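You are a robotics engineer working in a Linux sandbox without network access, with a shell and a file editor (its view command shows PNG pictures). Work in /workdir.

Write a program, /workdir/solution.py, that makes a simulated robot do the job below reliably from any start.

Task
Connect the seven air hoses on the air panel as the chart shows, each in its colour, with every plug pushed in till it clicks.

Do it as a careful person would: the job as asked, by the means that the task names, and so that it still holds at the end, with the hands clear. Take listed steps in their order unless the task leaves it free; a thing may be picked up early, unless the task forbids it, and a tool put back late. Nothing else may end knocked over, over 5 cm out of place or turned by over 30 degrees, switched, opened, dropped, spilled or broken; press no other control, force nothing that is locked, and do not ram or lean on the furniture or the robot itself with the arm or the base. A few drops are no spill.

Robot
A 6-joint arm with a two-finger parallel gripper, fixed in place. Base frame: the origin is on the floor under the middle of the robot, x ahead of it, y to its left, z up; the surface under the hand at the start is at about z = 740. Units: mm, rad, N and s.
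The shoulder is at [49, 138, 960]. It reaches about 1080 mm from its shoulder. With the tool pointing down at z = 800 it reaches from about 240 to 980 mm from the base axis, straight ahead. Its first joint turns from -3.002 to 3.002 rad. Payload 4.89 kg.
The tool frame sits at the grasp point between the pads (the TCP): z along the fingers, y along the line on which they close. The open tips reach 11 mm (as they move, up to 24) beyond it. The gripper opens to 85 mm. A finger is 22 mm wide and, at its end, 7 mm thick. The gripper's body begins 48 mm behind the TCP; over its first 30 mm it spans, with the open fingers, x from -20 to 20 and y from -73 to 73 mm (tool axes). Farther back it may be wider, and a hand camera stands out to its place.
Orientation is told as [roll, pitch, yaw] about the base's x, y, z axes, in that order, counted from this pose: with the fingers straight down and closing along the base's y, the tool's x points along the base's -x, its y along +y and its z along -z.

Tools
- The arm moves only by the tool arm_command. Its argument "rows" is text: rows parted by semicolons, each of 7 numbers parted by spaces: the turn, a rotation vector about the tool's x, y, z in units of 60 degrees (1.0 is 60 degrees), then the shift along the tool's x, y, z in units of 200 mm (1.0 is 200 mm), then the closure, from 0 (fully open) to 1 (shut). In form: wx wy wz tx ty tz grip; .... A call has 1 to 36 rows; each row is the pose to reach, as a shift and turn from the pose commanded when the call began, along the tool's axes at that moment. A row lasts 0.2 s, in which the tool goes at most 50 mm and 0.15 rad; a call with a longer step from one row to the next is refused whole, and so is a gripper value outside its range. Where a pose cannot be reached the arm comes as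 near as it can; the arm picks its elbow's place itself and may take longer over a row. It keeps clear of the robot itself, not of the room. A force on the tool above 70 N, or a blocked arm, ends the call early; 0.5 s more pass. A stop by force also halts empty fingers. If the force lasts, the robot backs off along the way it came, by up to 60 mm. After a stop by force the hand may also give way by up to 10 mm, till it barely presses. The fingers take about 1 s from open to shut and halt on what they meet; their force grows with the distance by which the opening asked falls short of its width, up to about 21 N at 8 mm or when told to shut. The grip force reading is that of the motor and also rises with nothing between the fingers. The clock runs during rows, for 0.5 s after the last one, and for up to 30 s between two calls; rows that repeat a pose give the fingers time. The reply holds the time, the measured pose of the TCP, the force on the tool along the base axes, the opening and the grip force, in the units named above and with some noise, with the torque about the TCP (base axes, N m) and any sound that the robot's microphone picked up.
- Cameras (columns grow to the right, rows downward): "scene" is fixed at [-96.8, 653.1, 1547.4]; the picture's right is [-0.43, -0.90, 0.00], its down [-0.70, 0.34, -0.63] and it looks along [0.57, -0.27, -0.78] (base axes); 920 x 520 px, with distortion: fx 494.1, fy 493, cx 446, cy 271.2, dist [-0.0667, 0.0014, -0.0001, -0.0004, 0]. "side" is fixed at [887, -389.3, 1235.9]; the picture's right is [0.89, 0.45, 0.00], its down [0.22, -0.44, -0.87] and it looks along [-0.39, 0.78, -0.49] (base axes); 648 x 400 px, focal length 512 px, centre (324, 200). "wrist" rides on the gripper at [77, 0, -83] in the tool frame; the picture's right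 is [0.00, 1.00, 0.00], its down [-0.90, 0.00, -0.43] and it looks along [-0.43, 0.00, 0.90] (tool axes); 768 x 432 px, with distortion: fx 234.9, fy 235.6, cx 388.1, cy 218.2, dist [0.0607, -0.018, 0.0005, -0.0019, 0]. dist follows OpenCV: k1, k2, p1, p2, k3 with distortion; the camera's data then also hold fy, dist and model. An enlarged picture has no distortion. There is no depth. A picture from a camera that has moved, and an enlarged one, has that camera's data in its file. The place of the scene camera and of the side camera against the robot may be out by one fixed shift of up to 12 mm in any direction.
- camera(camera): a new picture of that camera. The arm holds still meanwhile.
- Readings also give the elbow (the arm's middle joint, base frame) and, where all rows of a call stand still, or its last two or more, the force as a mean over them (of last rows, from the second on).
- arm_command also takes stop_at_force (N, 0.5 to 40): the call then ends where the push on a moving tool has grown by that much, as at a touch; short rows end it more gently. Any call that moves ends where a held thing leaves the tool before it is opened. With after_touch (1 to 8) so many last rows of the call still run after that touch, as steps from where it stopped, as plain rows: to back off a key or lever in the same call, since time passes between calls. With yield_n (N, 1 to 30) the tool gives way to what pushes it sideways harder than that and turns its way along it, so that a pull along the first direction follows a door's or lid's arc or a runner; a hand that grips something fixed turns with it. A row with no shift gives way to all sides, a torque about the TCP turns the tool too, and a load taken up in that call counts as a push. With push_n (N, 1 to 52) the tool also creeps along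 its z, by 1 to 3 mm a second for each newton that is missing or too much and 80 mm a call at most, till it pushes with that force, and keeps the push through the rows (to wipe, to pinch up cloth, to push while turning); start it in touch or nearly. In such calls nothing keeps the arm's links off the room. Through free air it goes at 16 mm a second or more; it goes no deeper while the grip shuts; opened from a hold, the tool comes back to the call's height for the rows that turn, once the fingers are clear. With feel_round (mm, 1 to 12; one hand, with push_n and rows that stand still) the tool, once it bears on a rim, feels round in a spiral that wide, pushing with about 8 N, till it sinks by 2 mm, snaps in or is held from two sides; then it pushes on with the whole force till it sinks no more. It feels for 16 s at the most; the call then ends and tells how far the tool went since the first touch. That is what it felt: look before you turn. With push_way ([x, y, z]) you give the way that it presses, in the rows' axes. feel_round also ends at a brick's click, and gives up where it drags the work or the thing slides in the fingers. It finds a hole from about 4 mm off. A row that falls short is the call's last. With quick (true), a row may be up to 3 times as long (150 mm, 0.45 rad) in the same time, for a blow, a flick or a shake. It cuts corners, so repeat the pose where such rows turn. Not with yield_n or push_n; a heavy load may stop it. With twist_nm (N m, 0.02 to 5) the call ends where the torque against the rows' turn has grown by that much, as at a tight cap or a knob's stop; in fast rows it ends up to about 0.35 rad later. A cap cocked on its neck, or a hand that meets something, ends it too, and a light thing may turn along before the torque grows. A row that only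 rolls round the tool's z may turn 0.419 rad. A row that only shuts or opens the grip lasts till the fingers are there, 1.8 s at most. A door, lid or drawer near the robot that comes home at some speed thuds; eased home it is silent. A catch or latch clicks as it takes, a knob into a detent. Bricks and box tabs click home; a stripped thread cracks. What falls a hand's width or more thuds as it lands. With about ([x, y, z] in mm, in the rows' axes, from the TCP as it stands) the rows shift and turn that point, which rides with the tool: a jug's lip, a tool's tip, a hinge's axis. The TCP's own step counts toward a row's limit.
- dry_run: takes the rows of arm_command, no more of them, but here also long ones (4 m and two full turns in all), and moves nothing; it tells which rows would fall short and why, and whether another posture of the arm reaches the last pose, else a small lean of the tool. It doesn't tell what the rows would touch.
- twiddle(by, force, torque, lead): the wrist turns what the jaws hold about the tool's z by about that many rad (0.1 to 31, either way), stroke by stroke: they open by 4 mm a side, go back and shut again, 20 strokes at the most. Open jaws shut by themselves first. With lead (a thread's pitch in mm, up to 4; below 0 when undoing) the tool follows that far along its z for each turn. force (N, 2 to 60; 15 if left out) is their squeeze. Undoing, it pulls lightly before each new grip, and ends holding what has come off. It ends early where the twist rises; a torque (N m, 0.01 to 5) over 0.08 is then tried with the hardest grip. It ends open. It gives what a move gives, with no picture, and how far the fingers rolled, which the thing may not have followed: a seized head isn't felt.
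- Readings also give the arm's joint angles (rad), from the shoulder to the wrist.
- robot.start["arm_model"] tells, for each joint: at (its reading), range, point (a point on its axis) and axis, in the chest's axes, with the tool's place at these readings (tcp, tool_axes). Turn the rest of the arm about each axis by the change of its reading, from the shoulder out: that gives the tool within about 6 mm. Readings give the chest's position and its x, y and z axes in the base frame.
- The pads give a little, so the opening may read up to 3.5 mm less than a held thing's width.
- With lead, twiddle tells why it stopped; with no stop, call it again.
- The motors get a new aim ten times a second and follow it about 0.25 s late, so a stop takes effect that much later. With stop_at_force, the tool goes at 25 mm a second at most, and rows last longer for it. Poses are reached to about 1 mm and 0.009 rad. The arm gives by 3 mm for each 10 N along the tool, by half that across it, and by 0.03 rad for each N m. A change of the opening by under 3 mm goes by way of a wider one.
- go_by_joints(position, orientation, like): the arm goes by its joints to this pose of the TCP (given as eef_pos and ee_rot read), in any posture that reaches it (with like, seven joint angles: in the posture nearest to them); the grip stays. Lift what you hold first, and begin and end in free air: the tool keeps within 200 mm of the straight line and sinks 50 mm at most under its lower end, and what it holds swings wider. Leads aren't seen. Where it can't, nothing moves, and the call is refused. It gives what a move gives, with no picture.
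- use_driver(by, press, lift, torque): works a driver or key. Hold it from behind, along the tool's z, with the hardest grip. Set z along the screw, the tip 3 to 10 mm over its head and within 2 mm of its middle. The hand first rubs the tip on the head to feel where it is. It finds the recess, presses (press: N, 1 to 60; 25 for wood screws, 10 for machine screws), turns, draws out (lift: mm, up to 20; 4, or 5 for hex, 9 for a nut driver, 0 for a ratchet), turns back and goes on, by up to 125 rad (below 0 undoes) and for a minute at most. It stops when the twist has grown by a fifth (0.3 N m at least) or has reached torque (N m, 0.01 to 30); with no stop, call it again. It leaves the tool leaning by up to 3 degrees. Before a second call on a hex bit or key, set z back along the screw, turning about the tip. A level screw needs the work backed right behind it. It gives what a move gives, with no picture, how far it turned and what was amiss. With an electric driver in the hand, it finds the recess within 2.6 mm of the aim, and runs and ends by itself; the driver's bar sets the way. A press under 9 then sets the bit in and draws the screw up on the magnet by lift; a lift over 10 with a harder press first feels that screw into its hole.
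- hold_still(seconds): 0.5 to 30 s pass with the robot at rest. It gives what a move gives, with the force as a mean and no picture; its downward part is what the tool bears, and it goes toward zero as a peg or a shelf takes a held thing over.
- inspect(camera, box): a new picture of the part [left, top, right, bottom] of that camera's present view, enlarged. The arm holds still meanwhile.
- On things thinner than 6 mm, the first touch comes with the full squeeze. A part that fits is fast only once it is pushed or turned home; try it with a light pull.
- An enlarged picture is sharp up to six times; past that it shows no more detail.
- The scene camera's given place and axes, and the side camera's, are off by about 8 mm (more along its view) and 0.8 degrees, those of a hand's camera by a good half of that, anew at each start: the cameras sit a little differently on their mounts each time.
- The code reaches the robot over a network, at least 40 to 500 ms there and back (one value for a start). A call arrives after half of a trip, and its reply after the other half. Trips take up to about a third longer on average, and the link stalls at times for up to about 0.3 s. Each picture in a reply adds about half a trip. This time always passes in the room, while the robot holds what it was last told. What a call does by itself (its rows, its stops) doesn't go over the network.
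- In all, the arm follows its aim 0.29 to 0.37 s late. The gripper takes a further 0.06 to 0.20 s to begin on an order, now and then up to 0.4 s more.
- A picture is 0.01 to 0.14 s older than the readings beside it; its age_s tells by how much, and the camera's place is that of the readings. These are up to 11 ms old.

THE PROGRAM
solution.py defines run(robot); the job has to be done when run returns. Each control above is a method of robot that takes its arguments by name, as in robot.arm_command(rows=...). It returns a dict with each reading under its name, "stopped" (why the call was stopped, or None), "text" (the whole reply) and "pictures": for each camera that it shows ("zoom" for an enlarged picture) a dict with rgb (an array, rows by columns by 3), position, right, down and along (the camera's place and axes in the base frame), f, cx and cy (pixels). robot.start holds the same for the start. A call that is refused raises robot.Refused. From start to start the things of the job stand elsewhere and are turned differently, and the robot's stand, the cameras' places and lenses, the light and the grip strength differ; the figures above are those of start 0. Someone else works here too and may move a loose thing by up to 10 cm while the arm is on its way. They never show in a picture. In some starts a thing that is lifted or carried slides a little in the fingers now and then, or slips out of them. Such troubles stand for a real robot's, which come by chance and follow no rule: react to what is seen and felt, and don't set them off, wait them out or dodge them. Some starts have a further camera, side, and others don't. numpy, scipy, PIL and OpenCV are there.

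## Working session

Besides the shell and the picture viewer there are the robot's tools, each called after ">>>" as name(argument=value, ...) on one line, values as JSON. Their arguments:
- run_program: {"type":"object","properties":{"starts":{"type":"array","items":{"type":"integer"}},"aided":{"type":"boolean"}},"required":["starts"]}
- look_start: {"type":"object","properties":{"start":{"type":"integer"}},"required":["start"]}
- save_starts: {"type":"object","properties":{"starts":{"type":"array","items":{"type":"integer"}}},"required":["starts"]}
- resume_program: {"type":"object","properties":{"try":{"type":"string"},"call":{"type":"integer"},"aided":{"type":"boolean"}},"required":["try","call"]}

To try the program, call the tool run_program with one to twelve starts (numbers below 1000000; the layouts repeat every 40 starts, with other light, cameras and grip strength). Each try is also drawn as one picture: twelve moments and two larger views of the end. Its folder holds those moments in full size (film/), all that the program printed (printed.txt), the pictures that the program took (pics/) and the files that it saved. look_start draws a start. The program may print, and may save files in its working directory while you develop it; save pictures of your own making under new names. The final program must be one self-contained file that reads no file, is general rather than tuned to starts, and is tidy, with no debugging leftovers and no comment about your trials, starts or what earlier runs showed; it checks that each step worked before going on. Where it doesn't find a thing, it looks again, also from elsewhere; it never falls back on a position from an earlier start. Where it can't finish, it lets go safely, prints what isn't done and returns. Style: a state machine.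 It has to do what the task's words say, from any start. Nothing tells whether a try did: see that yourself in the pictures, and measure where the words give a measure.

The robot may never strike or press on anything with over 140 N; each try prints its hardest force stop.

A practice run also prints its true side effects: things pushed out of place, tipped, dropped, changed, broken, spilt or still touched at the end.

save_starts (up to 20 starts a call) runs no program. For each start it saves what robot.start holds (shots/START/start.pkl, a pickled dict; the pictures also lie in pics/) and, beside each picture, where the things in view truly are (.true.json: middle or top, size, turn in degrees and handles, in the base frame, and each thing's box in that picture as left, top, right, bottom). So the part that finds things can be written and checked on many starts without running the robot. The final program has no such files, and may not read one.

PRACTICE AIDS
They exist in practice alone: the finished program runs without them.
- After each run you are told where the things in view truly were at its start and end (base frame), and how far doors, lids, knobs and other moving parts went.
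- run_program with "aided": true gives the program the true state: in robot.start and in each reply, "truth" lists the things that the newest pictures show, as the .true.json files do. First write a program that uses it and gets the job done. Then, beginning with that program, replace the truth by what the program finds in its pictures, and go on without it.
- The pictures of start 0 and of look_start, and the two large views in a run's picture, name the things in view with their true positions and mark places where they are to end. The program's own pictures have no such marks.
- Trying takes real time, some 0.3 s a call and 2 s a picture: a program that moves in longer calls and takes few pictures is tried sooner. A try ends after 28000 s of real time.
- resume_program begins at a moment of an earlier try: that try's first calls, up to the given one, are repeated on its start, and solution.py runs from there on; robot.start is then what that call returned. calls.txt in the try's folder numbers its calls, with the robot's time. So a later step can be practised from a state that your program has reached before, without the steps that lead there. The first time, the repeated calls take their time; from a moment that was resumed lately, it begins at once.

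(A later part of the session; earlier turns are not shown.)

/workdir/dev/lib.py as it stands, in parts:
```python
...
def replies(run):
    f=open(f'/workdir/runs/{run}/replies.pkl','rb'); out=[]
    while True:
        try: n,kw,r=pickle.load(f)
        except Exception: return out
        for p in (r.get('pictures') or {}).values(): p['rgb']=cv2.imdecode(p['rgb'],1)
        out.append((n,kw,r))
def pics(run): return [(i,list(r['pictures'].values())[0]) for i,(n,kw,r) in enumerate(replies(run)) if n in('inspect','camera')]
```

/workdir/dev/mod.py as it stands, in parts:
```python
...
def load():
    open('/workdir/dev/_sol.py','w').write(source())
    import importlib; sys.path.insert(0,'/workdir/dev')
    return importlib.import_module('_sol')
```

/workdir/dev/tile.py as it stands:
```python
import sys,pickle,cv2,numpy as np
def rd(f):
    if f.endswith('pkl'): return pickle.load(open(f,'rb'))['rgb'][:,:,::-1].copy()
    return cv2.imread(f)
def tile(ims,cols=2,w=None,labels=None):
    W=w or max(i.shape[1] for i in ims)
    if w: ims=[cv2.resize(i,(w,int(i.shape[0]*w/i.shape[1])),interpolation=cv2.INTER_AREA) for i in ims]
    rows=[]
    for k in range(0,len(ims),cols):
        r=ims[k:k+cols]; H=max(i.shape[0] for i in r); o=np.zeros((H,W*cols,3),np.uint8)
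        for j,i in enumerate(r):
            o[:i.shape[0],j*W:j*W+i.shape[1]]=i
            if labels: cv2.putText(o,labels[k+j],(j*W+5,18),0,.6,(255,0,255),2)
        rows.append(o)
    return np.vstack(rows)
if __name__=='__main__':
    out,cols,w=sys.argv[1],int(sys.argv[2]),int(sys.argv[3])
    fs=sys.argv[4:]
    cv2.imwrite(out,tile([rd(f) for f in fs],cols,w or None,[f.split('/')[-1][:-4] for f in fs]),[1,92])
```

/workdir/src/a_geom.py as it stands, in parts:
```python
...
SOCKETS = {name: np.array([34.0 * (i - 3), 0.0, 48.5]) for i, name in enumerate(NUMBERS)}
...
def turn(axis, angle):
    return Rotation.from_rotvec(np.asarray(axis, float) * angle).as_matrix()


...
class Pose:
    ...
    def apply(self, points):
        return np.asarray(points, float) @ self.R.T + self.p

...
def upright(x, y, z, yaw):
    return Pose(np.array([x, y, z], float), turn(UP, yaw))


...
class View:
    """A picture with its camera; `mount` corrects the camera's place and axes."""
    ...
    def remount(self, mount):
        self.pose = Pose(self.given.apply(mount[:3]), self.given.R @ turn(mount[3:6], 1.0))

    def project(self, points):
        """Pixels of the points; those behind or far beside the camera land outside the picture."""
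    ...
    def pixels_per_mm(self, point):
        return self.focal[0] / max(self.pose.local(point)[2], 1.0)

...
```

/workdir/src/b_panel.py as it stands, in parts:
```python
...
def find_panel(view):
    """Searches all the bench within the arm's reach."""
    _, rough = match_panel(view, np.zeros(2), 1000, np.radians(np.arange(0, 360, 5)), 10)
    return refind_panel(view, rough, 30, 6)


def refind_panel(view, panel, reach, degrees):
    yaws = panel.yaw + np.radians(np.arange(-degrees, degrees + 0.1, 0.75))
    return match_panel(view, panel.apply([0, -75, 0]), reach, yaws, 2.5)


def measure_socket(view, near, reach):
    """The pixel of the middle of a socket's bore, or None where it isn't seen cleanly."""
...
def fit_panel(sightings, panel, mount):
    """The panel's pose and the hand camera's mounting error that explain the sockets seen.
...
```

```bash
cd /workdir && cat src/c_arm.py dev/hook.py dev/lib.py dev/x_cal.py dev/mod.py dev/build.py
```

```text
# ------------------------------------------------------------------ the arm

FULL_GAP = 85.0
FINGER_TIP, FINGER_HALF_WIDTH = 24.0, 11.0


class Kinematics:
    """Joint angles and link places of the arm, elbow up, from the robot's own model."""

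    def __init__(self, start):
        model = start["arm_model"]
        point, self.limits = np.array(model["point"]), np.array(model["range"])[[1, 3, 4, 6]]
        radial, across = heading(model["at"][0]), np.array(model["axis"][1])
        self.base = np.array(start["chest position"]) + point[0]

        def in_plane(v):
            return float(np.hypot(v @ radial, v[2]))

        self.upper, self.fore = in_plane(point[3] - point[1]), in_plane(point[4] - point[3])
        self.offset = float((point[5] - point[0]) @ across)
        last, tcp = point[6] - point[5], np.array(model["tcp"]) - point[5]
        tool_z = np.array(model["axis"][6])
        self.link = float(np.linalg.norm(last - tool_z * (last @ tool_z)))
        self.tool = float(tcp @ tool_z)

    def wrist(self, p, z):
        """The wrist's middle, the arm plane's radial and normal, and the wrist link's direction."""
        middle = p - z * self.tool
        out = middle - self.base
        radial = heading(azimuth(out) - np.arcsin(min(1.0, self.offset / np.hypot(*out[:2]))))
        across = np.array([-radial[1], radial[0], 0.0])
        return middle, radial, across, unit(np.cross(z, across))

    def roll(self, pose):
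        """The last joint's angle."""
        link = self.wrist(pose.p, pose.R[:, 2])[3]
        return float(np.arctan2(link @ pose.R[:, 1], -link @ pose.R[:, 0]))

    def rolled(self, p, z, roll):
        """The pose at p with this tool z and this angle of the last joint."""
        return Pose(p, axes_from(z, -self.wrist(p, z)[3]) @ turn(UP, roll))

    def links(self, pose, spare=12.0):
        """Spheres (x, y, z, radius) round the wrist and forearm, or None if out of reach."""
        middle, radial, across, link = self.wrist(pose.p, pose.R[:, 2])
        second = middle - link * self.link
        first = second - across * self.offset
        out, rise = (first - self.base) @ radial, first[2] - self.base[2]
        span = np.hypot(out, rise)
        if not 190 < span < self.upper + self.fore - spare or out < 100 or abs(pose.R[:, 2] @ across) > 0.92:
            return None
        bend = np.arccos((span ** 2 - self.upper ** 2 - self.fore ** 2) / (2 * self.upper * self.fore))
        lift = np.arctan2(out, rise) - np.arctan2(self.fore * np.sin(bend), self.upper + self.fore * np.cos(bend))
        pitch = lift + bend - np.arctan2(-link[2], link @ radial)
        angles = np.array([lift, bend, wrap(pitch - 1.8) + 1.8, self.roll(pose)])
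        if np.any(angles < self.limits[:, 0] + 0.05) or np.any(angles > self.limits[:, 1] - 0.05):
            return None
        elbow = self.base + self.upper * (radial * np.sin(lift) + UP * np.cos(lift))
        places = [middle, middle - pose.R[:, 2] * 25, second, second - link * 20, (first + second) / 2, first,
                  0.75 * first + 0.25 * elbow, (first + elbow) / 2]
        return np.c_[places, [48, 48, 48, 48, 45, 56, 45, 45]]


def hand_spheres(gap):
    """Spheres (x, y, z, radius) in the tool frame that cover the hand; fingertips first."""
    half, drop = gap / 2, 13 * (gap / FULL_GAP) ** 3
    spheres = [(x, side * (half + 3.5), 20.5 - drop, 3.5) for side in (-1, 1) for x in (-8, -3, 3, 8)]
    for side in (-1, 1):
        spheres += [(x, side * (half + 6.5), z - drop, 6.5) for x in (-5, 5) for z in (11, 3, -5, -13)]
        for k in (0, 1 / 3, 2 / 3, 1):
            for x in (-9, 9):
                spheres.append((x, side * ((half + 7) * (1 - k) + 13 * k), -24 - drop * (1 - k) - 50 * k, 9))
                spheres.append((x, side * ((half + 27) * (1 - k) + (54 + half / 5) * k), -26 - 42 * k, 9))
        spheres += [(0, side * 12, -67, 19), (0, side * 28, -85, 19), (-43, side * 7, -96, 17),
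                    (-43, side * 7, -110, 17)]
    spheres += [(*heading(a)[:2] * 24, -116, 16) for a in np.arange(0, 6.2, np.pi / 4)]
    spheres += [(0, 0, z, 41) for z in (-140, -165, -190, -215)]
    return np.array(spheres + [(54, 0, -114, 11), (81, 0, -101, 20)], float)


class Arm:
    """Moves the tool along paths of poses and takes pictures."""

    def __init__(self, robot):
        self.robot, self.kinematics = robot, Kinematics(robot.start)
        self.heard = []
        self.take(robot.start)
        self.aim, self.closure = self.pose, 1 - min(1.0, self.gap / FULL_GAP)
        self.first_views = {name: View(picture) for name, picture in robot.start["pictures"].items()}
        lens = self.first_views["wrist"].given
        self.lens = Pose(self.pose.local(lens.p), self.pose.R.T @ lens.R)
        self.mount, self.gains = np.zeros(6), None

    def take(self, reply):
        self.reply = reply
        self.pose = Pose(np.array(reply["eef_pos"], float),
                         Rotation.from_euler("xyz", reply["ee_rot"]).as_matrix() @ TOOL_DOWN)
        self.gap = float(reply["finger_gap"])
        self.force = np.array(reply.get("mean force", reply["wrist_force"]), float)
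        self.heard += [line for line in reply["text"].splitlines() if line.startswith("heard")]

    def send(self, poses, gap=None, **options):
        """One call with a row for each pose. True unless something stopped it."""
        if gap is not None:
            self.closure = 1 - gap / FULL_GAP
        rows = [[*Rotation.from_matrix(self.aim.R.T @ pose.R).as_rotvec() / (np.pi / 3),
                 *self.aim.local(pose.p) / 200, self.closure] for pose in poses]
        self.take(self.robot.arm_command(rows="; ".join(" ".join(f"{v:.5f}" for v in row) for row in rows),
                                         **options))
        stopped = bool(self.reply["stopped"])
        give = 4 + 0.5 * np.linalg.norm(self.force)
        self.aim = self.pose if stopped or np.linalg.norm(self.pose.p - poses[-1].p) > give else poses[-1]
        return not stopped

    def between(self, a, b, share):
        """A pose on the way from a to b that keeps the last joint inside its range."""
        za, zb = a.R[:, 2], b.R[:, 2]
        z = turn(unit(np.cross(za, zb)), angle_between(za, zb) * share) @ za
        roll = self.kinematics.roll(a) * (1 - share) + self.kinematics.roll(b) * share
        return self.kinematics.rolled(a.p + (b.p - a.p) * share, z, roll)

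    def trace(self, poses, step, swing):
        """The path through the poses, cut into pieces of at most `step` mm and `swing` rad."""
        path = [poses[0]]
        for a, b in zip(poses, poses[1:]):
            count = max(1, int(np.ceil(max(np.linalg.norm(b.p - a.p) / step, turn_between(a, b) / swing,
                                           abs(self.kinematics.roll(b) - self.kinematics.roll(a)) / swing))))
            path += [self.between(a, b, k / count) for k in range(1, count + 1)]
        return path

    def move(self, *poses, speed=220.0, gap=None, rest=0, **options):
        """Goes through the poses, easing in and out. True unless something stopped it."""
        step, swing = speed * 0.2, min(0.135, 0.03 + speed / 1500)
        path = self.trace([self.aim, *poses], step / 6, swing / 6)
        done = np.cumsum([0] + [max(np.linalg.norm(b.p - a.p) / step, turn_between(a, b) / swing)
                                for a, b in zip(path, path[1:])])
        ramp = 2 if speed > 60 else 0
        count = max(1, int(np.ceil(done[-1] + min(ramp, done[-1]))))
        pace = np.minimum(np.minimum(np.arange(1, count + 1), np.arange(count, 0, -1)) / (ramp + 1), 1)
        rows = []
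        for at in np.interp(np.cumsum(pace) / pace.sum() * done[-1], done, np.arange(len(path)))[:-1]:
            k = min(int(at), len(path) - 2)
            rows.append(self.between(path[k], path[k + 1], at - k))
        rows += [poses[-1]] * (1 + rest)
        return all(self.send(rows[k:k + 36], gap, **options) for k in range(0, len(rows), 36))

    def grip(self, gap):
        self.send([self.aim] * 2, gap)

    def camera_view(self, pose):
        """What the hand camera would cover with the tool at this pose (no pixels)."""
        view = View.__new__(View)
        view.__dict__.update(self.first_views["wrist"].__dict__,
                             given=Pose(pose.apply(self.lens.p), pose.R @ self.lens.R), cache={})
        view.remount(self.mount)
        return view

    def looking_at(self, target, distance, bearing, zenith, raised=0.2):
        """The tool pose that puts the camera `distance` from the target, toward `bearing` and
        `zenith` off the vertical, with the target `raised` rad above the picture's middle."""
        side = np.cross(UP, heading(bearing))
        lens = axes_from(turn(side, zenith + raised) @ -UP, -side)
        place = target + turn(side, zenith) @ UP * distance
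        R = lens @ self.lens.R.T
        return Pose(place - R @ self.lens.p, R)

    def picture(self, points=None, margin=0.0):
        """A hand camera picture, enlarged on the points if there are any."""
        if points is None:
            return View(self.robot.camera(camera="wrist")["pictures"]["wrist"], self.mount, self.gains)
        view, points = self.camera_view(self.pose), np.reshape(points, (-1, 3))
        pixels, pad = view.project(points), margin * view.pixels_per_mm(points.mean(0))
        low, high = np.clip(pixels.min(0) - pad, 0, view.size), np.clip(pixels.max(0) + pad, 0, view.size)
        half = view.size / 2 * np.clip(((high - low) / view.size).max(), 1 / 6, 0.9)
        middle = np.clip((low + high) / 2, half, view.size - half)
        box = [int(round(v)) for v in (*(middle - half), *(middle + half))]
        return View(self.robot.inspect(camera="wrist", box=box)["pictures"]["zoom"], self.mount, self.gains)


def turn_between(a, b):
    return float(np.arccos(np.clip(((a.R * b.R).sum() - 1) / 2, -1, 1)))


# ---- dev only
import pickle as _pk, time as _t
class _Rec:
    def __init__(s,robot): s._r=robot; s.start=robot.start; s.Refused=robot.Refused; s.n=0; s.f=open('replies.pkl','wb'); _pk.dump(('start',{},s._slim(robot.start)),s.f); s.t0=_t.time()
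    def _slim(s,r):
        r=dict(r)
        if r.get('pictures'): r['pictures']={k:{**p,'rgb':cv2.imencode('.png',p['rgb'],[cv2.IMWRITE_PNG_COMPRESSION,1])[1]} for k,p in r['pictures'].items()}
        return r
    def __getattr__(s,name):
        def call(**kw):
            r=getattr(s._r,name)(**kw); s.n+=1; _pk.dump((name,kw,s._slim(r)),s.f); s.f.flush(); return r
        return call
import pickle,cv2,numpy as np,sys,json,glob
sys.path.insert(0,'/workdir/dev')
from scipy.optimize import least_squares
from scipy.spatial.transform import Rotation as Rot
from tile import tile
np.set_printoptions(suppress=True,precision=2,linewidth=160)
def L(f): return pickle.load(open(f,'rb'))
def cam(p,e=None):
    Rc=np.array([p['right'],p['down'],p['along']]).T; pos=np.array(p['position'])
    if e is not None: pos=pos+Rc@e[:3]; Rc=Rc@Rot.from_rotvec(e[3:6]/100).as_matrix()
    return pos,Rc
def proj(p,X,e=None):
    pos,Rc=cam(p,e); d=(X-pos)@Rc; x=d[...,0]/d[...,2];y=d[...,1]/d[...,2]
    k=p.get('dist',[0]*5); r=x*x+y*y; g=1+k[0]*r+k[1]*r*r
    return np.stack([p['f']*(x*g+2*k[2]*x*y+k[3]*(r+2*x*x))+p['cx'],p.get('fy',p['f'])*(y*g+k[2]*(r+2*y*y)+2*k[3]*x*y)+p['cy']],-1)
def plane(p,o,ax,ay,xs,ys,e=None):
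    gx,gy=np.meshgrid(xs,ys); uv=proj(p,o+gx[...,None]*ax+gy[...,None]*ay,e).astype(np.float32)
    return cv2.remap(np.ascontiguousarray(p['rgb'][:,:,::-1]),uv[...,0],uv[...,1],cv2.INTER_LINEAR)
def grid(im,xs,ys,step=20):
    for v in range(-1000,1000,step):
        if min(xs)<=v<=max(xs):
            i=int(np.argmin(abs(xs-v))); ov=im.copy(); cv2.line(ov,(i,0),(i,len(ys)),(0,255,0),1); im=cv2.addWeighted(ov,.35,im,.65,0); cv2.putText(im,str(v),(i-8,12),0,.35,(0,0,255),1)
        if min(ys)<=v<=max(ys):
            i=int(np.argmin(abs(ys-v))); ov=im.copy(); cv2.line(ov,(0,i),(len(xs),i),(0,255,0),1); im=cv2.addWeighted(ov,.35,im,.65,0); cv2.putText(im,str(v),(0,i+4),0,.35,(0,0,255),1)
    return im
def replies(run):
    f=open(f'/workdir/runs/{run}/replies.pkl','rb'); out=[]
    while True:
        try: n,kw,r=pickle.load(f)
        except Exception: return out
        for p in (r.get('pictures') or {}).values(): p['rgb']=cv2.imdecode(p['rgb'],1)
        out.append((n,kw,r))
def pics(run): return [(i,list(r['pictures'].values())[0]) for i,(n,kw,r) in enumerate(replies(run)) if n in('inspect','camera')]
def run(robot):
    robot=_Rec(robot); arm=Arm(robot); K=arm.kinematics
    sc,panel=find_panel(arm.first_views['scene'])
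    allp=panel.apply(np.array(list(SOCKETS.values())))
    def go(t,d,b,z,**k):
        pose=arm.looking_at(panel.apply(t),d,panel.yaw+np.radians(b),np.radians(z),**k)
        if K.links(pose) is None: print('unreachable',t,d,b,z); return False
        arm.move(pose,gap=85); print(np.round(panel.local(arm.pose.p)),np.round(arm.pose.p-pose.p,1),round(K.roll(arm.pose),3),arm.reply['joint angles'][-1],'t %.0f'%(_t.time()-robot.t0)); return True
    go([0,-70,42],340,-90,15); v=arm.picture(); sc,panel=refind_panel(v,panel,60,6)
    allp=panel.apply(np.array(list(SOCKETS.values())))
    arm.picture(allp,20)
    for a in [([0,-70,42],300,-90,45),([-30,-60,42],260,-170,40),([-70,-60,42],170,-130,15),([70,-60,42],170,-70,25),([30,-60,42],260,-30,35)]:
        if go(*a): arm.picture(allp,20)
    if go([350,-90,7],330,-130,20): arm.picture(panel.apply([[200,-300,0],[520,-300,0],[200,150,0],[520,150,0]]))
    if go([110,170,140],480,-90,45): arm.picture(); arm.picture(panel.apply([[-200,60,0],[420,60,0],[-200,300,300],[420,300,300]]))
    if go([-350,-70,7],330,-90,10): arm.picture(panel.apply([[-200,-300,0],[-520,-300,0],[-200,180,0],[-520,180,0]]))
    print(list(arm.reply))
import glob,types,sys
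def source(): return ''.join(open(f).read() for f in sorted(glob.glob('/workdir/src/*.py')))
def load():
    open('/workdir/dev/_sol.py','w').write(source())
    import importlib; sys.path.insert(0,'/workdir/dev')
    return importlib.import_module('_sol')
import sys; sys.path.insert(0,'/workdir/dev'); import mod
s=mod.source()
for f in sys.argv[1:]: s+=open(f).read()
open('/workdir/solution.py','w').write(s)
compile(s,'solution.py','exec')
```

```bash
cd /workdir && cat > dev/t_cal.py <<'EOF'
import sys; sys.path.insert(0,'/workdir/dev')
from lib import *
import mod,time
S=mod.load()
for st in [0,24,9,28,8,35]:
    rep=replies(f'008_start{st}')
    ps=[list(r['pictures'].values())[0] for n,kw,r in rep if n in('inspect','camera')]
    sc,panel=S.find_panel(S.View(rep[0][2]['pictures']['scene']))
    views=[S.View(p) for p in ps]
    sc,panel=S.refind_panel(views[0],panel,60,6)
    t=time.time()
    mount=np.zeros(6); sight=[]
    for k,v in enumerate(views[1:7]):
        v.remount(mount)
        new=[(v,n,S.measure_socket(v,panel.apply(s),9 if k<3 else 5)) for n,s in S.SOCKETS.items()]
        new=[x for x in new if x[2] is not None]
        sight+=new
        if len(sight)>=4:
            panel,mount,err=S.fit_panel(sight,panel,mount)
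            print(st,k,len(new),panel.p.round(2),round(np.degrees(panel.yaw),2),mount[:3].round(1),np.degrees(mount[3:]).round(2),'err',np.median(err).round(2),err.max().round(2))
        else: print(st,k,len(new))
    print('time',time.time()-t)
    tr=json.load(open(f'shots/{st}/pics/000_scene.true.json')) if glob.glob(f'shots/{st}/pics/000_scene.true.json') else None
    if st==0: print(str(tr)[:1500])
EOF
python3 dev/t_cal.py; ls shots/0 shots/0/pics
```

```text
0 0 14 [553.01 414.11 748.96] -44.89 [ 0.  -1.3  2.7] [ 0.02 -0.15 -0.07] err 0.03 0.05
0 1 13 [553.14 417.   740.82] -44.48 [-0.4 -3.2 10.9] [-0.01  0.22 -0.36] err 0.13 0.21
0 2 10 [555.15 415.72 741.19] -44.51 [-2.7 -2.5 10.8] [-0.02  0.22 -0.32] err 0.16 0.35
0 3 11 [555.45 415.56 741.2 ] -44.66 [-1.2 -2.5 11.1] [-0.01 -0.07 -0.28] err 0.22 0.53
0 4 10 [555.67 415.33 741.27] -44.88 [-1.  -2.  11.1] [ 0.07 -0.16 -0.11] err 0.17 0.51
0 5 9 [555.72 415.34 741.28] -44.87 [-1.  -1.9 11.1] [ 0.07 -0.15 -0.11] err 0.15 0.54
time 0.23764443397521973
{'time_s': 0.0, 'things': [{'name': 'blue air hose', 'centre': [221.0, 602.0, 745.0], 'corners': [[296.0, 620.0, 747.0], [164.0, 617.0, 747.0], [162.0, 585.0, 747.0], [292.0, 578.0, 747.0]], 'top_z': 748.0, 'box': [363, 390, 417, 472]}, {'name': 'blue hose plug', 'centre': [314.0, 576.0, 747.0], 'size': [14.0, 16.0, 47.0], 'yaw': -99.0, 'tilt': 90, 'foot_top_z': [740.0, 754.0], 'box': [379, 367, 391, 392]}, {'name': 'blue hose plug', 'centre': [319.0, 619.0, 747.0], 'size': [14.0, 16.0, 47.0], 'yaw': 160.0, 'tilt': 90, 'foot_top_z': [740.0, 754.0], 'box': [355, 375, 367, 400]}, {'name': 'yellow air hose', 'centre': [780.0, 110.0, 744.0], 'corners': [[834.0, 88.0, 742.0], [732.0, 170.0, 747.0], [708.0, 132.0, 747.0], [822.0, 65.0, 742.0]], 'top_z': 748.0, 'box': [480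, 145, 505, 177]}, {'name': 'yellow hose plug', 'centre': [689.0, 144.0, 747.0], 'size': [14.0, 16.0, 47.0], 'yaw': 125.0, 'tilt': 90, 'foot_top_z': [740.0, 754.0], 'box': [495, 176, 501, 191]}, {'name': 'yellow hose plug', 'centre': [713.0, 182.0, 747.0], 'size': [14.0, 16.0, 47.0], 'yaw': 129.0, 'tilt': 90, 'foot_top_z': [740.0, 754.0], 'box': [476, 174, 483, 189]}, {'name': 'blue air hose', 'centre': [657.0, 7.0, 744.0], 'corners': [[711.0, -22.0, 743.0], [623.0, 76.0, 747.0], [591.0, 46.0, 747.0], [686.0, -45.0, 742.0]], 'top_z': 748.0, 'box': [536, 161, 566, 197]}, {'name': 'blue hose plug', 'centre': [576.0, 63.0, 747.0], 'size': [14.0, 16.0, 47.0], 'yaw': 137.0, 'tilt': 90, 'foot_top_z': [740.0, 754.0], 'box
24 0 14 [807.08 449.31 744.53] -45.09 [-0.  -0.7  1.4] [ 0.59 -0.01 -0.  ] err 0.03 0.07
24 1 12 [805.91 449.3  740.47] -44.93 [ 0.2 -3.4  4.7] [ 0.58  0.09 -0.13] err 0.04 0.14
24 2 7 [803.64 451.84 740.72] -44.99 [ 3.6 -3.   4.6] [ 0.58  0.08 -0.07] err 0.05 0.25
24 3 10 [803.64 451.82 741.  ] -44.92 [ 3.8 -2.1  4.4] [ 0.71  0.07 -0.16] err 0.09 0.32
24 4 11 [803.51 451.72 740.8 ] -44.83 [ 3.4 -2.3  4.6] [ 0.72  0.13 -0.22] err 0.11 0.43
24 5 7 [803.47 451.69 740.78] -44.85 [ 3.3 -2.4  4.6] [ 0.72  0.13 -0.21] err 0.1 0.67
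time 0.19765639305114746
9 0 14 [702.41 277.79 743.34] -45.07 [ 0.  -0.5  1.1] [0.26 0.02 0.01] err 0.02 0.05
9 1 13 [699.57 274.73 741.53] -45.07 [-0.  -5.1  0.8] [ 0.26  0.   -0.  ] err 0.04 0.1
9 2 12 [699.06 276.1  741.48] -45.08 [ 1.2 -5.6  0.9] [ 0.08  0.02 -0.01] err 0.14 0.4
9 3 12 [698.98 276.18 741.65] -45.0 [ 0.9 -5.3  0.8] [ 0.13  0.09 -0.08] err 0.13 0.39
9 4 13 [699.04 275.69 741.59] -45.14 [ 0.6 -4.7  1. ] [0.26 0.06 0.08] err 0.13 0.86
9 5 10 [699.1  275.68 741.48] -45.11 [ 0.6 -4.8  1.1] [0.26 0.06 0.05] err 0.15 0.82
time 0.21112775802612305
28 0 14 [661.92 384.77 738.08] -44.93 [-0.   0.3 -0.6] [-0.38  0.15  0.08] err 0.02 0.04
28 1 14 [658.42 383.87 740.8 ] -44.67 [-0.  -1.4 -4.5] [-0.41  0.41 -0.07] err 0.15 0.28
28 2 11 [663.1  379.34 740.8 ] -44.67 [-6.6 -1.6 -4.5] [-0.46  0.42 -0.08] err 0.13 0.28
28 3 12 [663.37 379.19 740.86] -44.85 [-5.4 -1.5 -4.3] [-0.45  0.19  0.  ] err 0.16 0.34
28 4 13 [663.53 378.79 740.87] -45.09 [-5.3 -0.9 -4.5] [-0.33  0.12  0.23] err 0.2 0.49
28 5 9 [663.53 378.63 740.57] -45.04 [-5.6 -1.  -4.4] [-0.32  0.14  0.18] err 0.23 1.11
time 0.22372984886169434
8 0 14 [633.11 415.37 736.39] -44.72 [-0.   0.6 -1.1] [-0.45 -0.01 -0.  ] err 0.02 0.06
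8 1 14 [630.16 415.63 740.38] -44.53 [ 0.   0.3 -5.7] [-0.51  0.3  -0.06] err 0.25 0.38
8 2 11 [628.98 416.55 740.21] -44.49 [ 1.6 -0.2 -5.7] [-0.55  0.27 -0.1 ] err 0.21 0.39
8 3 13 [629.42 416.39 740.8 ] -44.66 [ 3.5  1.4 -5.9] [-0.36 -0.06 -0.09] err 0.25 0.55
8 4 12 [629.36 416.19 740.72] -44.74 [ 3.3  1.5 -5.9] [-0.33 -0.06  0.  ] err 0.25 0.55
8 5 8 [629.33 416.11 740.69] -44.78 [ 3.3  1.4 -6. ] [-0.35 -0.07  0.04] err 0.29 0.85
time 0.21668481826782227
35 0 14 [803.3  380.66 739.16] -44.51 [-0.   0.1 -0.3] [0.26 0.34 0.16] err 0.02 0.05
35 1 14 [802.81 380.78 740.9 ] -44.6 [ 0.1  0.5 -2. ] [0.24 0.38 0.28] err 0.07 0.19
35 2 7 [804.42 379.02 740.87] -44.61 [-2.3  0.3 -2.1] [0.22 0.38 0.29] err 0.08 0.27
35 3 11 [804.64 378.93 740.8 ] -44.71 [-1.3  0.2 -1.9] [0.21 0.19 0.32] err 0.14 0.46
35 4 12 [804.62 378.58 740.64] -44.81 [-1.7  0.5 -1.7] [0.31 0.22 0.42] err 0.14 0.49
35 5 11 [804.54 378.56 740.63] -44.85 [-1.6  0.4 -1.8] [0.3  0.21 0.46] err 0.16 0.6
time 0.21782565116882324
shots/0:
pics
start.pkl

shots/0/pics:
000_scene.json
000_scene.png
000_scene.true.json
000_side.json
000_side.png
000_side.true.json
000_wrist.json
000_wrist.png
000_wrist.true.json
```

```bash
cd /workdir && cat > dev/t_cal2.py <<'EOF'
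import sys; sys.path.insert(0,'/workdir/dev')
from lib import *
import mod,time
S=mod.load()
D={}
for st in [0,24,9,28,8,35]:
    rep=replies(f'008_start{st}')
    ps=[list(r['pictures'].values())[0] for n,kw,r in rep if n in('inspect','camera')]
    sc,panel=S.find_panel(S.View(rep[0][2]['pictures']['scene']))
    views=[S.View(p) for p in ps]
    sc,panel=S.refind_panel(views[0],panel,60,6)
    mount=np.zeros(6); sight=[]
    for k,v in enumerate(views[1:7]):
        v.remount(mount)
        new=[(v,n,S.measure_socket(v,panel.apply(s),9 if k<3 else 5)) for n,s in S.SOCKETS.items()]
        sight+=[x for x in new if x[2] is not None]
        panel,mount,err=S.fit_panel(sight,panel,mount)
    V=views[1:7]
    for v in V: v.f0=v.focal.copy()
    def res(x,mode):
        P=S.upright(*x[:4]); out=[]
        if 't' in mode: P=S.Pose(P.p,S.turn(np.r_[x[11:13],0],1)@P.R)
        for i,v in enumerate(V):
            v.remount(x[4:10]); v.focal=v.f0*(1+(x[10] if 'f' in mode else 0))
            ss=[s for s in sight if s[0] is v]
            X=P.apply(np.array([S.SOCKETS[s[1]] for s in ss]))
            if 'o' in mode: X=X+x[13+3*i:16+3*i]
            out.append((v.project(X)-np.array([s[2] for s in ss]))/np.array([v.pixels_per_mm(p) for p in X])[:,None])
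        return out
    for mode in ['','f','t','ft','o','fo']:
        r=least_squares(lambda x:np.r_[np.concatenate(res(x,mode)).ravel(),x[10:13]*0.1,x[13:]*0.03],np.r_[panel.p,panel.yaw,mount,np.zeros(21)],loss='soft_l1',f_scale=.2)
        x=r.x; e=res(x,mode)
        print(st,'%-3s'%mode,x[:3],'%.2f'%np.degrees(x[3]),x[4:7],np.degrees(x[7:10]),'f %.4f'%x[10],np.degrees(x[11:13]),'rms',np.array([np.sqrt((a**2).mean()) for a in e]))
        if mode=='o': print(x[13:].reshape(-1,3).T)
EOF
python3 dev/t_cal2.py
```

```text
0     [555.72 415.34 741.27] -44.87 [-0.98 -1.94 11.1 ] [ 0.07 -0.15 -0.11] f 0.0000 [0. 0.] rms [0.09 0.29 0.2  0.18 0.07 0.1 ]
0 f   [555.72 415.36 741.31] -44.88 [-1.   -1.96 11.38] [ 0.06 -0.15 -0.11] f -0.0015 [0. 0.] rms [0.07 0.29 0.19 0.17 0.07 0.1 ]
0 t   [555.67 415.25 741.14] -44.87 [-0.95 -1.9  11.11] [ 0.08 -0.16 -0.13] f 0.0000 [-0.13  0.07] rms [0.1  0.27 0.19 0.11 0.06 0.11]
0 ft  [555.68 415.26 741.17] -44.87 [-0.96 -1.91 11.27] [ 0.08 -0.16 -0.13] f -0.0008 [-0.12  0.06] rms [0.09 0.27 0.19 0.12 0.06 0.11]
0 o   [555.75 415.25 741.35] -44.91 [-1.37 -2.28 10.91] [-0.02 -0.09 -0.06] f -0.0000 [ 0. -0.] rms [0.04 0.03 0.09 0.06 0.08 0.07]
[[ 0.15 -0.34  0.12 -0.1   0.01  0.16]
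 [ 0.18  0.31 -0.03 -0.29 -0.19  0.02]
 [-0.1   0.22 -0.38  0.04  0.2   0.02]]
0 fo  [555.77 415.25 741.39] -44.91 [-1.34 -2.3  10.36] [-0.03 -0.1  -0.06] f 0.0024 [-0.  0.] rms [0.04 0.04 0.09 0.06 0.07 0.07]
24     [803.47 451.69 740.77] -44.85 [ 3.31 -2.37  4.58] [ 0.72  0.13 -0.21] f 0.0000 [0. 0.] rms [0.06 0.11 0.16 0.12 0.11 0.2 ]
24 f   [803.47 451.69 740.78] -44.85 [ 3.31 -2.38  4.67] [ 0.71  0.13 -0.21] f -0.0004 [0. 0.] rms [0.06 0.11 0.16 0.12 0.11 0.2 ]
24 t   [803.42 451.62 740.66] -44.84 [ 3.3  -2.33  4.6 ] [ 0.73  0.13 -0.21] f 0.0000 [-0.09  0.08] rms [0.05 0.08 0.13 0.14 0.08 0.22]
24 ft  [803.42 451.62 740.66] -44.84 [ 3.29 -2.33  4.61] [ 0.73  0.13 -0.21] f -0.0001 [-0.09  0.08] rms [0.05 0.08 0.13 0.14 0.08 0.22]
24 o   [803.58 451.66 741.22] -45.12 [ 4.07 -2.77  4.12] [ 0.55 -0.03  0.01] f 0.0000 [ 0. -0.] rms [0.03 0.04 0.05 0.05 0.04 0.11]
[[ 0.43  0.01  0.14 -0.32 -0.15 -0.11]
 [ 0.05 -0.12  0.06 -0.06  0.05  0.01]
 [ 0.08  0.2  -0.17  0.04  0.14 -0.29]]
24 fo  [803.57 451.69 741.23] -45.13 [ 4.08 -2.81  3.57] [ 0.53 -0.03  0.02] f 0.0025 [0. 0.] rms [0.02 0.04 0.05 0.04 0.04 0.1 ]
9     [699.1  275.68 741.48] -45.11 [ 0.57 -4.76  1.06] [0.26 0.06 0.05] f 0.0000 [0. 0.] rms [0.05 0.15 0.33 0.14 0.26 0.15]
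9 f   [699.09 275.69 741.49] -45.11 [ 0.55 -4.86  1.58] [0.24 0.07 0.05] f -0.0023 [0. 0.] rms [0.07 0.16 0.3  0.16 0.22 0.13]
9 t   [698.93 275.81 741.54] -45.15 [ 0.51 -4.69  1.07] [0.27 0.08 0.14] f -0.0000 [0.11 0.17] rms [0.06 0.14 0.24 0.12 0.13 0.24]
9 ft  [698.94 275.82 741.56] -45.13 [ 0.48 -4.78  1.51] [0.25 0.09 0.13] f -0.0021 [0.12 0.15] rms [0.05 0.14 0.22 0.14 0.11 0.22]
9 o   [699.12 275.6  741.61] -44.98 [ 0.31 -5.26  0.87] [ 0.13  0.1  -0.08] f 0.0000 [-0. -0.] rms [0.05 0.07 0.1  0.06 0.07 0.05]
[[ 0.22  0.12 -0.04 -0.08 -0.31  0.09]
 [ 0.29  0.03 -0.13  0.08 -0.3   0.03]
 [ 0.03  0.32 -0.54 -0.03  0.21  0.01]]
9 fo  [699.14 275.61 741.67] -44.98 [ 0.32 -5.26  0.42] [ 0.11  0.1  -0.08] f 0.0018 [0. 0.] rms [0.05 0.07 0.09 0.06 0.05 0.06]
28     [663.53 378.63 740.57] -45.04 [-5.6  -1.04 -4.36] [-0.32  0.14  0.18] f 0.0000 [0. 0.] rms [0.15 0.23 0.18 0.14 0.1  0.35]
28 f   [663.53 378.63 740.58] -45.04 [-5.59 -1.02 -4.47] [-0.32  0.14  0.18] f 0.0005 [0. 0.] rms [0.14 0.23 0.18 0.14 0.1  0.36]
28 t   [663.53 378.52 740.48] -45.01 [-5.6  -0.98 -4.36] [-0.31  0.13  0.13] f -0.0000 [-0.12  0.  ] rms [0.16 0.2  0.23 0.13 0.09 0.32]
28 ft  [663.53 378.52 740.49] -45.01 [-5.59 -0.95 -4.51] [-0.3   0.13  0.13] f 0.0007 [-0.12  0.01] rms [0.16 0.2  0.23 0.13 0.08 0.33]
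28 o   [663.46 378.74 740.86] -45.13 [-5.12 -1.43 -4.59] [-0.45  0.06  0.25] f -0.0000 [0. 0.] rms [0.02 0.05 0.08 0.08 0.05 0.15]
[[ 0.43  0.   -0.07 -0.1  -0.04 -0.21]
 [-0.08  0.2   0.13 -0.12 -0.02 -0.11]
 [ 0.14  0.18  0.16  0.26 -0.24 -0.51]]
28 fo  [663.49 378.76 740.94] -45.15 [-5.13 -1.44 -5.4 ] [-0.47  0.06  0.26] f 0.0032 [0. 0.] rms [0.02 0.06 0.09 0.05 0.04 0.14]
8     [629.33 416.11 740.69] -44.78 [ 3.29  1.36 -5.98] [-0.35 -0.07  0.04] f 0.0000 [0. 0.] rms [0.25 0.24 0.17 0.23 0.08 0.3 ]
8 f   [629.32 416.11 740.67] -44.77 [ 3.27  1.33 -5.82] [-0.35 -0.07  0.03] f -0.0008 [0. 0.] rms [0.26 0.24 0.17 0.23 0.08 0.3 ]
8 t   [629.31 415.94 740.45] -44.74 [ 3.26  1.41 -5.9 ] [-0.32 -0.07 -0.04] f 0.0000 [-0.19  0.03] rms [0.26 0.19 0.21 0.19 0.07 0.27]
8 ft  [629.31 415.94 740.45] -44.73 [ 3.25  1.41 -5.88] [-0.32 -0.07 -0.04] f -0.0001 [-0.19  0.03] rms [0.26 0.19 0.21 0.19 0.08 0.27]
8 o   [629.3  416.15 741.1 ] -44.94 [ 3.55  0.7  -6.3 ] [-0.54 -0.12  0.18] f -0.0000 [ 0. -0.] rms [0.03 0.04 0.05 0.11 0.07 0.11]
[[ 0.54 -0.16  0.09 -0.28 -0.04 -0.16]
 [ 0.04  0.22  0.19 -0.3  -0.1  -0.05]
 [ 0.11  0.13  0.16  0.02 -0.05 -0.36]]
8 fo  [629.33 416.18 741.2 ] -44.95 [ 3.52  0.7  -7.26] [-0.56 -0.11  0.19] f 0.0038 [ 0. -0.] rms [0.03 0.05 0.06 0.08 0.04 0.1 ]
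35     [804.54 378.56 740.63] -44.85 [-1.63  0.38 -1.83] [0.3  0.21 0.46] f 0.0000 [0. 0.] rms [0.11 0.13 0.22 0.17 0.08 0.2 ]
35 f   [804.52 378.57 740.61] -44.84 [-1.62  0.29 -1.39] [0.28 0.21 0.45] f -0.0020 [0. 0.] rms [0.12 0.11 0.22 0.17 0.07 0.18]
35 t   [804.54 378.46 740.59] -44.83 [-1.63  0.46 -1.83] [0.31 0.2  0.42] f 0.0000 [-0.12  0.  ] rms [0.11 0.12 0.22 0.14 0.09 0.19]
35 ft  [804.54 378.48 740.6 ] -44.82 [-1.62  0.39 -1.51] [0.3  0.21 0.41] f -0.0015 [-0.1  -0.01] rms [0.11 0.1  0.22 0.14 0.09 0.18]
35 o   [804.56 378.67 741.03] -44.89 [-1.48  0.31 -2.24] [0.21 0.19 0.49] f 0.0000 [0. 0.] rms [0.03 0.05 0.08 0.08 0.05 0.12]
[[ 0.29 -0.02  0.05 -0.01 -0.14 -0.17]
 [ 0.01  0.11  0.16 -0.24 -0.17  0.13]
 [ 0.08 -0.02 -0.16  0.21  0.12 -0.24]]
35 fo  [804.56 378.69 741.06] -44.90 [-1.49  0.29 -2.71] [0.2  0.19 0.5 ] f 0.0019 [-0. -0.] rms [0.03 0.05 0.07 0.07 0.04 0.12]
```

```bash
cd /workdir && cat > /tmp/a.py <<'EOF'
import sys; sys.path.insert(0,'/workdir/dev')
from lib import *
ims=[]
for st in [0,9,28,8,24,35]:
    ps=pics(f'008_start{st}')
    ims.append(ps[-1][1]['rgb'][:,:,::-1])
cv2.imwrite('view/a.png',np.vstack([np.hstack(ims[i:i+2]) for i in (0,2,4)]))
EOF
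python3 /tmp/a.py; ls runs/004_start0 runs/004_start0/pics runs/005_start0 runs/007_start0 | head -100
```

```text
runs/004_start0:
calls.txt
film
film.png
p000.pkl
p001.pkl
p002.pkl
p003.pkl
p004.pkl
p005.pkl
p006.pkl
p007.pkl
p008.pkl
p009.pkl
p010.pkl
p011.pkl
p012.pkl
p013.pkl
pics
printed.txt
solution.py

runs/004_start0/pics:
000_scene.json
000_scene.png
000_side.json
000_side.png
000_wrist.json
000_wrist.png
001_zoom.json
001_zoom.png
003_wrist.json
003_wrist.png
004_zoom.json
004_zoom.png
005_zoom.json
005_zoom.png
006_zoom.json
006_zoom.png
008_wrist.json
008_wrist.png
009_zoom.json
009_zoom.png
012_wrist.json
012_wrist.png
013_zoom.json
013_zoom.png
015_wrist.json
015_wrist.png
016_zoom.json
016_zoom.png
019_wrist.json
019_wrist.png
020_zoom.json
020_zoom.png
021_zoom.json
021_zoom.png

runs/005_start0:
calls.txt
film
film.png
p000.pkl
p001.pkl
p002.pkl
p003.pkl
p004.pkl
p005.pkl
p006.pkl
p007.pkl
p008.pkl
p009.pkl
p010.pkl
p011.pkl
p012.pkl
p013.pkl
p014.pkl
pics
printed.txt
solution.py

runs/007_start0:
calls.txt
film
film.png
p000.pkl
p001.pkl
p002.pkl
p003.pkl
p004.pkl
p005.pkl
p006.pkl
p007.pkl
p008.pkl
p009.pkl
p010.pkl
p011.pkl
p012.pkl
p013.pkl
p014.pkl
```

View /workdir/view/a.png

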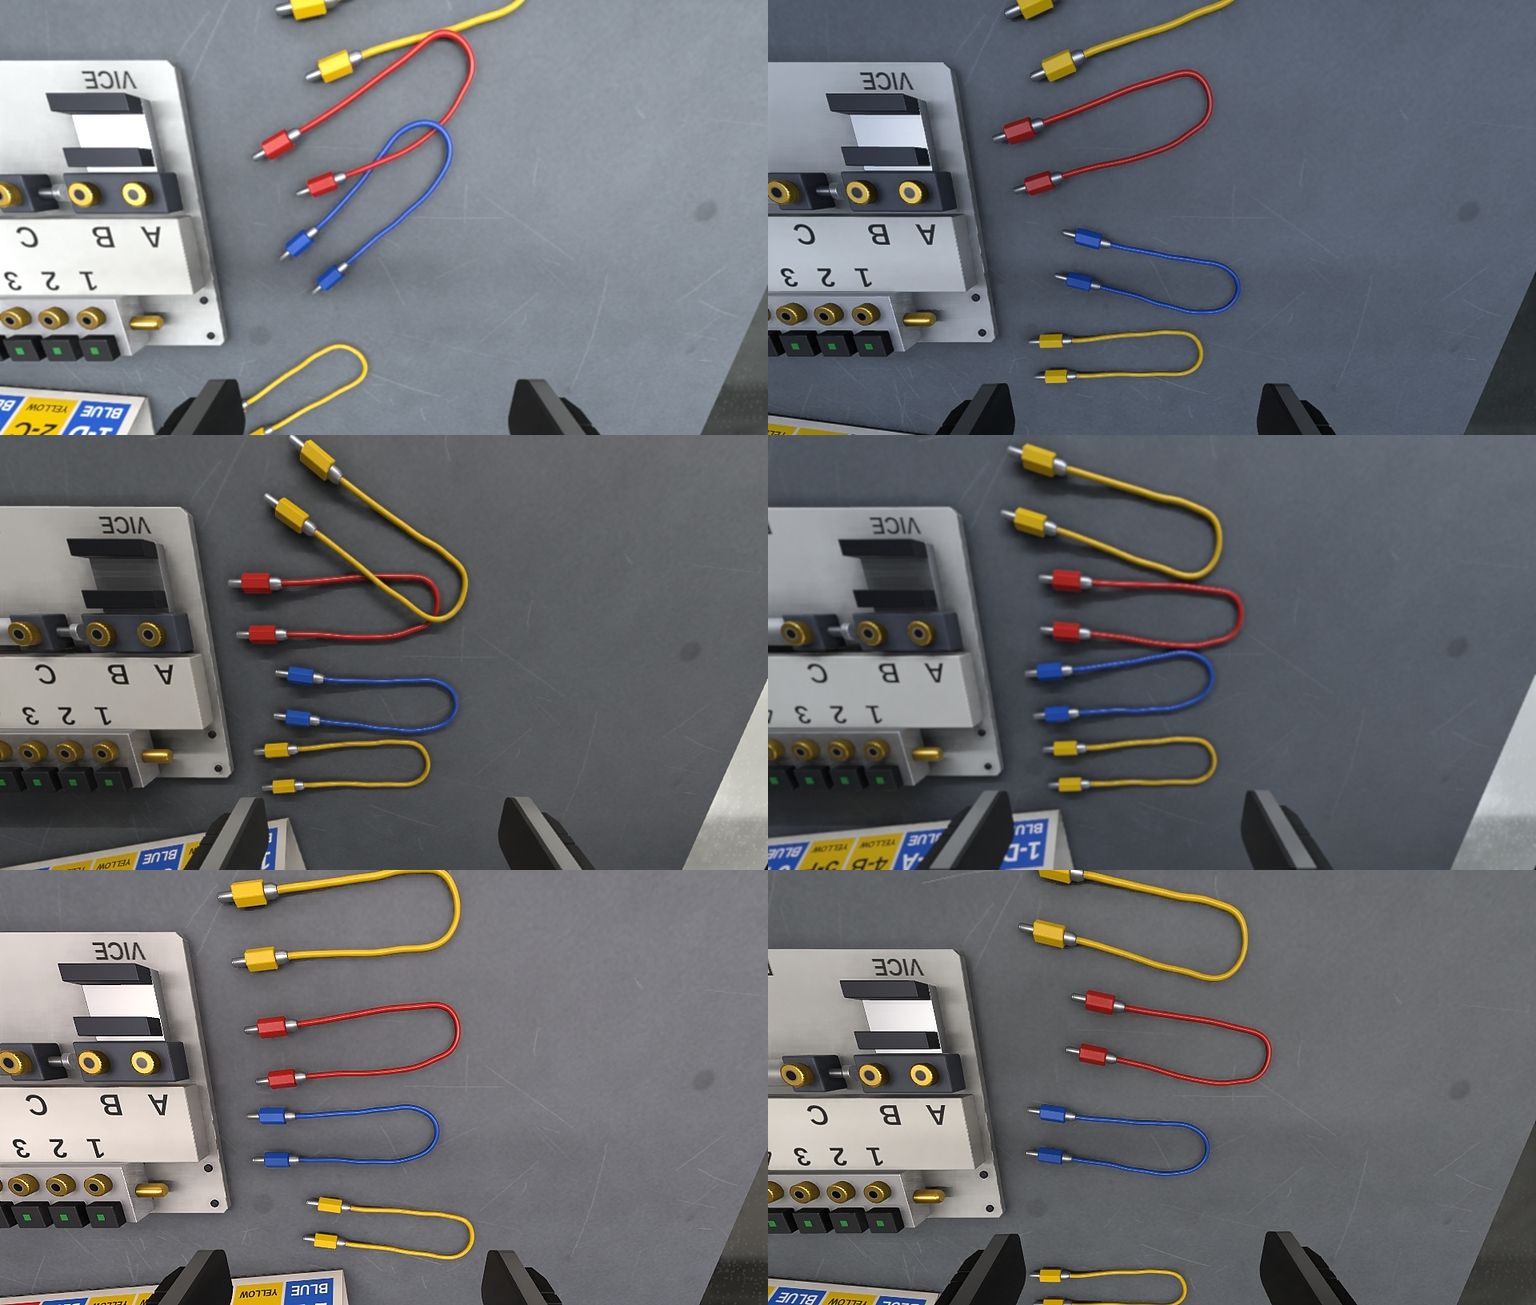

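```bash
cd /workdir && cat > /tmp/a.py <<'EOF'
import sys; sys.path.insert(0,'/workdir/dev')
from lib import *
ims=[]
for st in [0,9,28,8,24,35]:
    ps=pics(f'008_start{st}')
    ims.append(ps[-2][1]['rgb'][:,:,::-1])
cv2.imwrite('view/a.png',np.vstack([np.hstack(ims[i:i+2]) for i in (0,2,4)]))
EOF
python3 /tmp/a.py; ls runs/005_start0/pics runs/007_start0/pics | grep png | tr '\n' ' '; python3 dev/tile.py view/b.png 2 768 runs/004_start0/pics/020_zoom.png runs/004_start0/pics/021_zoom.png $(ls runs/007_start0/pics/*zoom.png | head -4)
```

```text
000_scene.png 000_side.png 000_wrist.png 004_wrist.png 005_zoom.png 011_wrist.png 012_zoom.png 013_zoom.png 015_wrist.png 016_zoom.png 017_zoom.png 020_wrist.png 021_zoom.png 022_zoom.png 023_zoom.png 027_wrist.png 028_zoom.png 029_zoom.png 000_scene.png 000_side.png 000_wrist.png 008_zoom.png 009_zoom.png 018_zoom.png 020_zoom.png 023_zoom.png 025_zoom.png 026_zoom.png 027_zoom.png 034_zoom.png 043_zoom.png 051_zoom.png 059_zoom.png 068_zoom.png 076_zoom.png 084_zoom.png 092_zoom.png 101_zoom.png 116_zoom.png 128_wrist.png 129_zoom.png 130_zoom.png 
```

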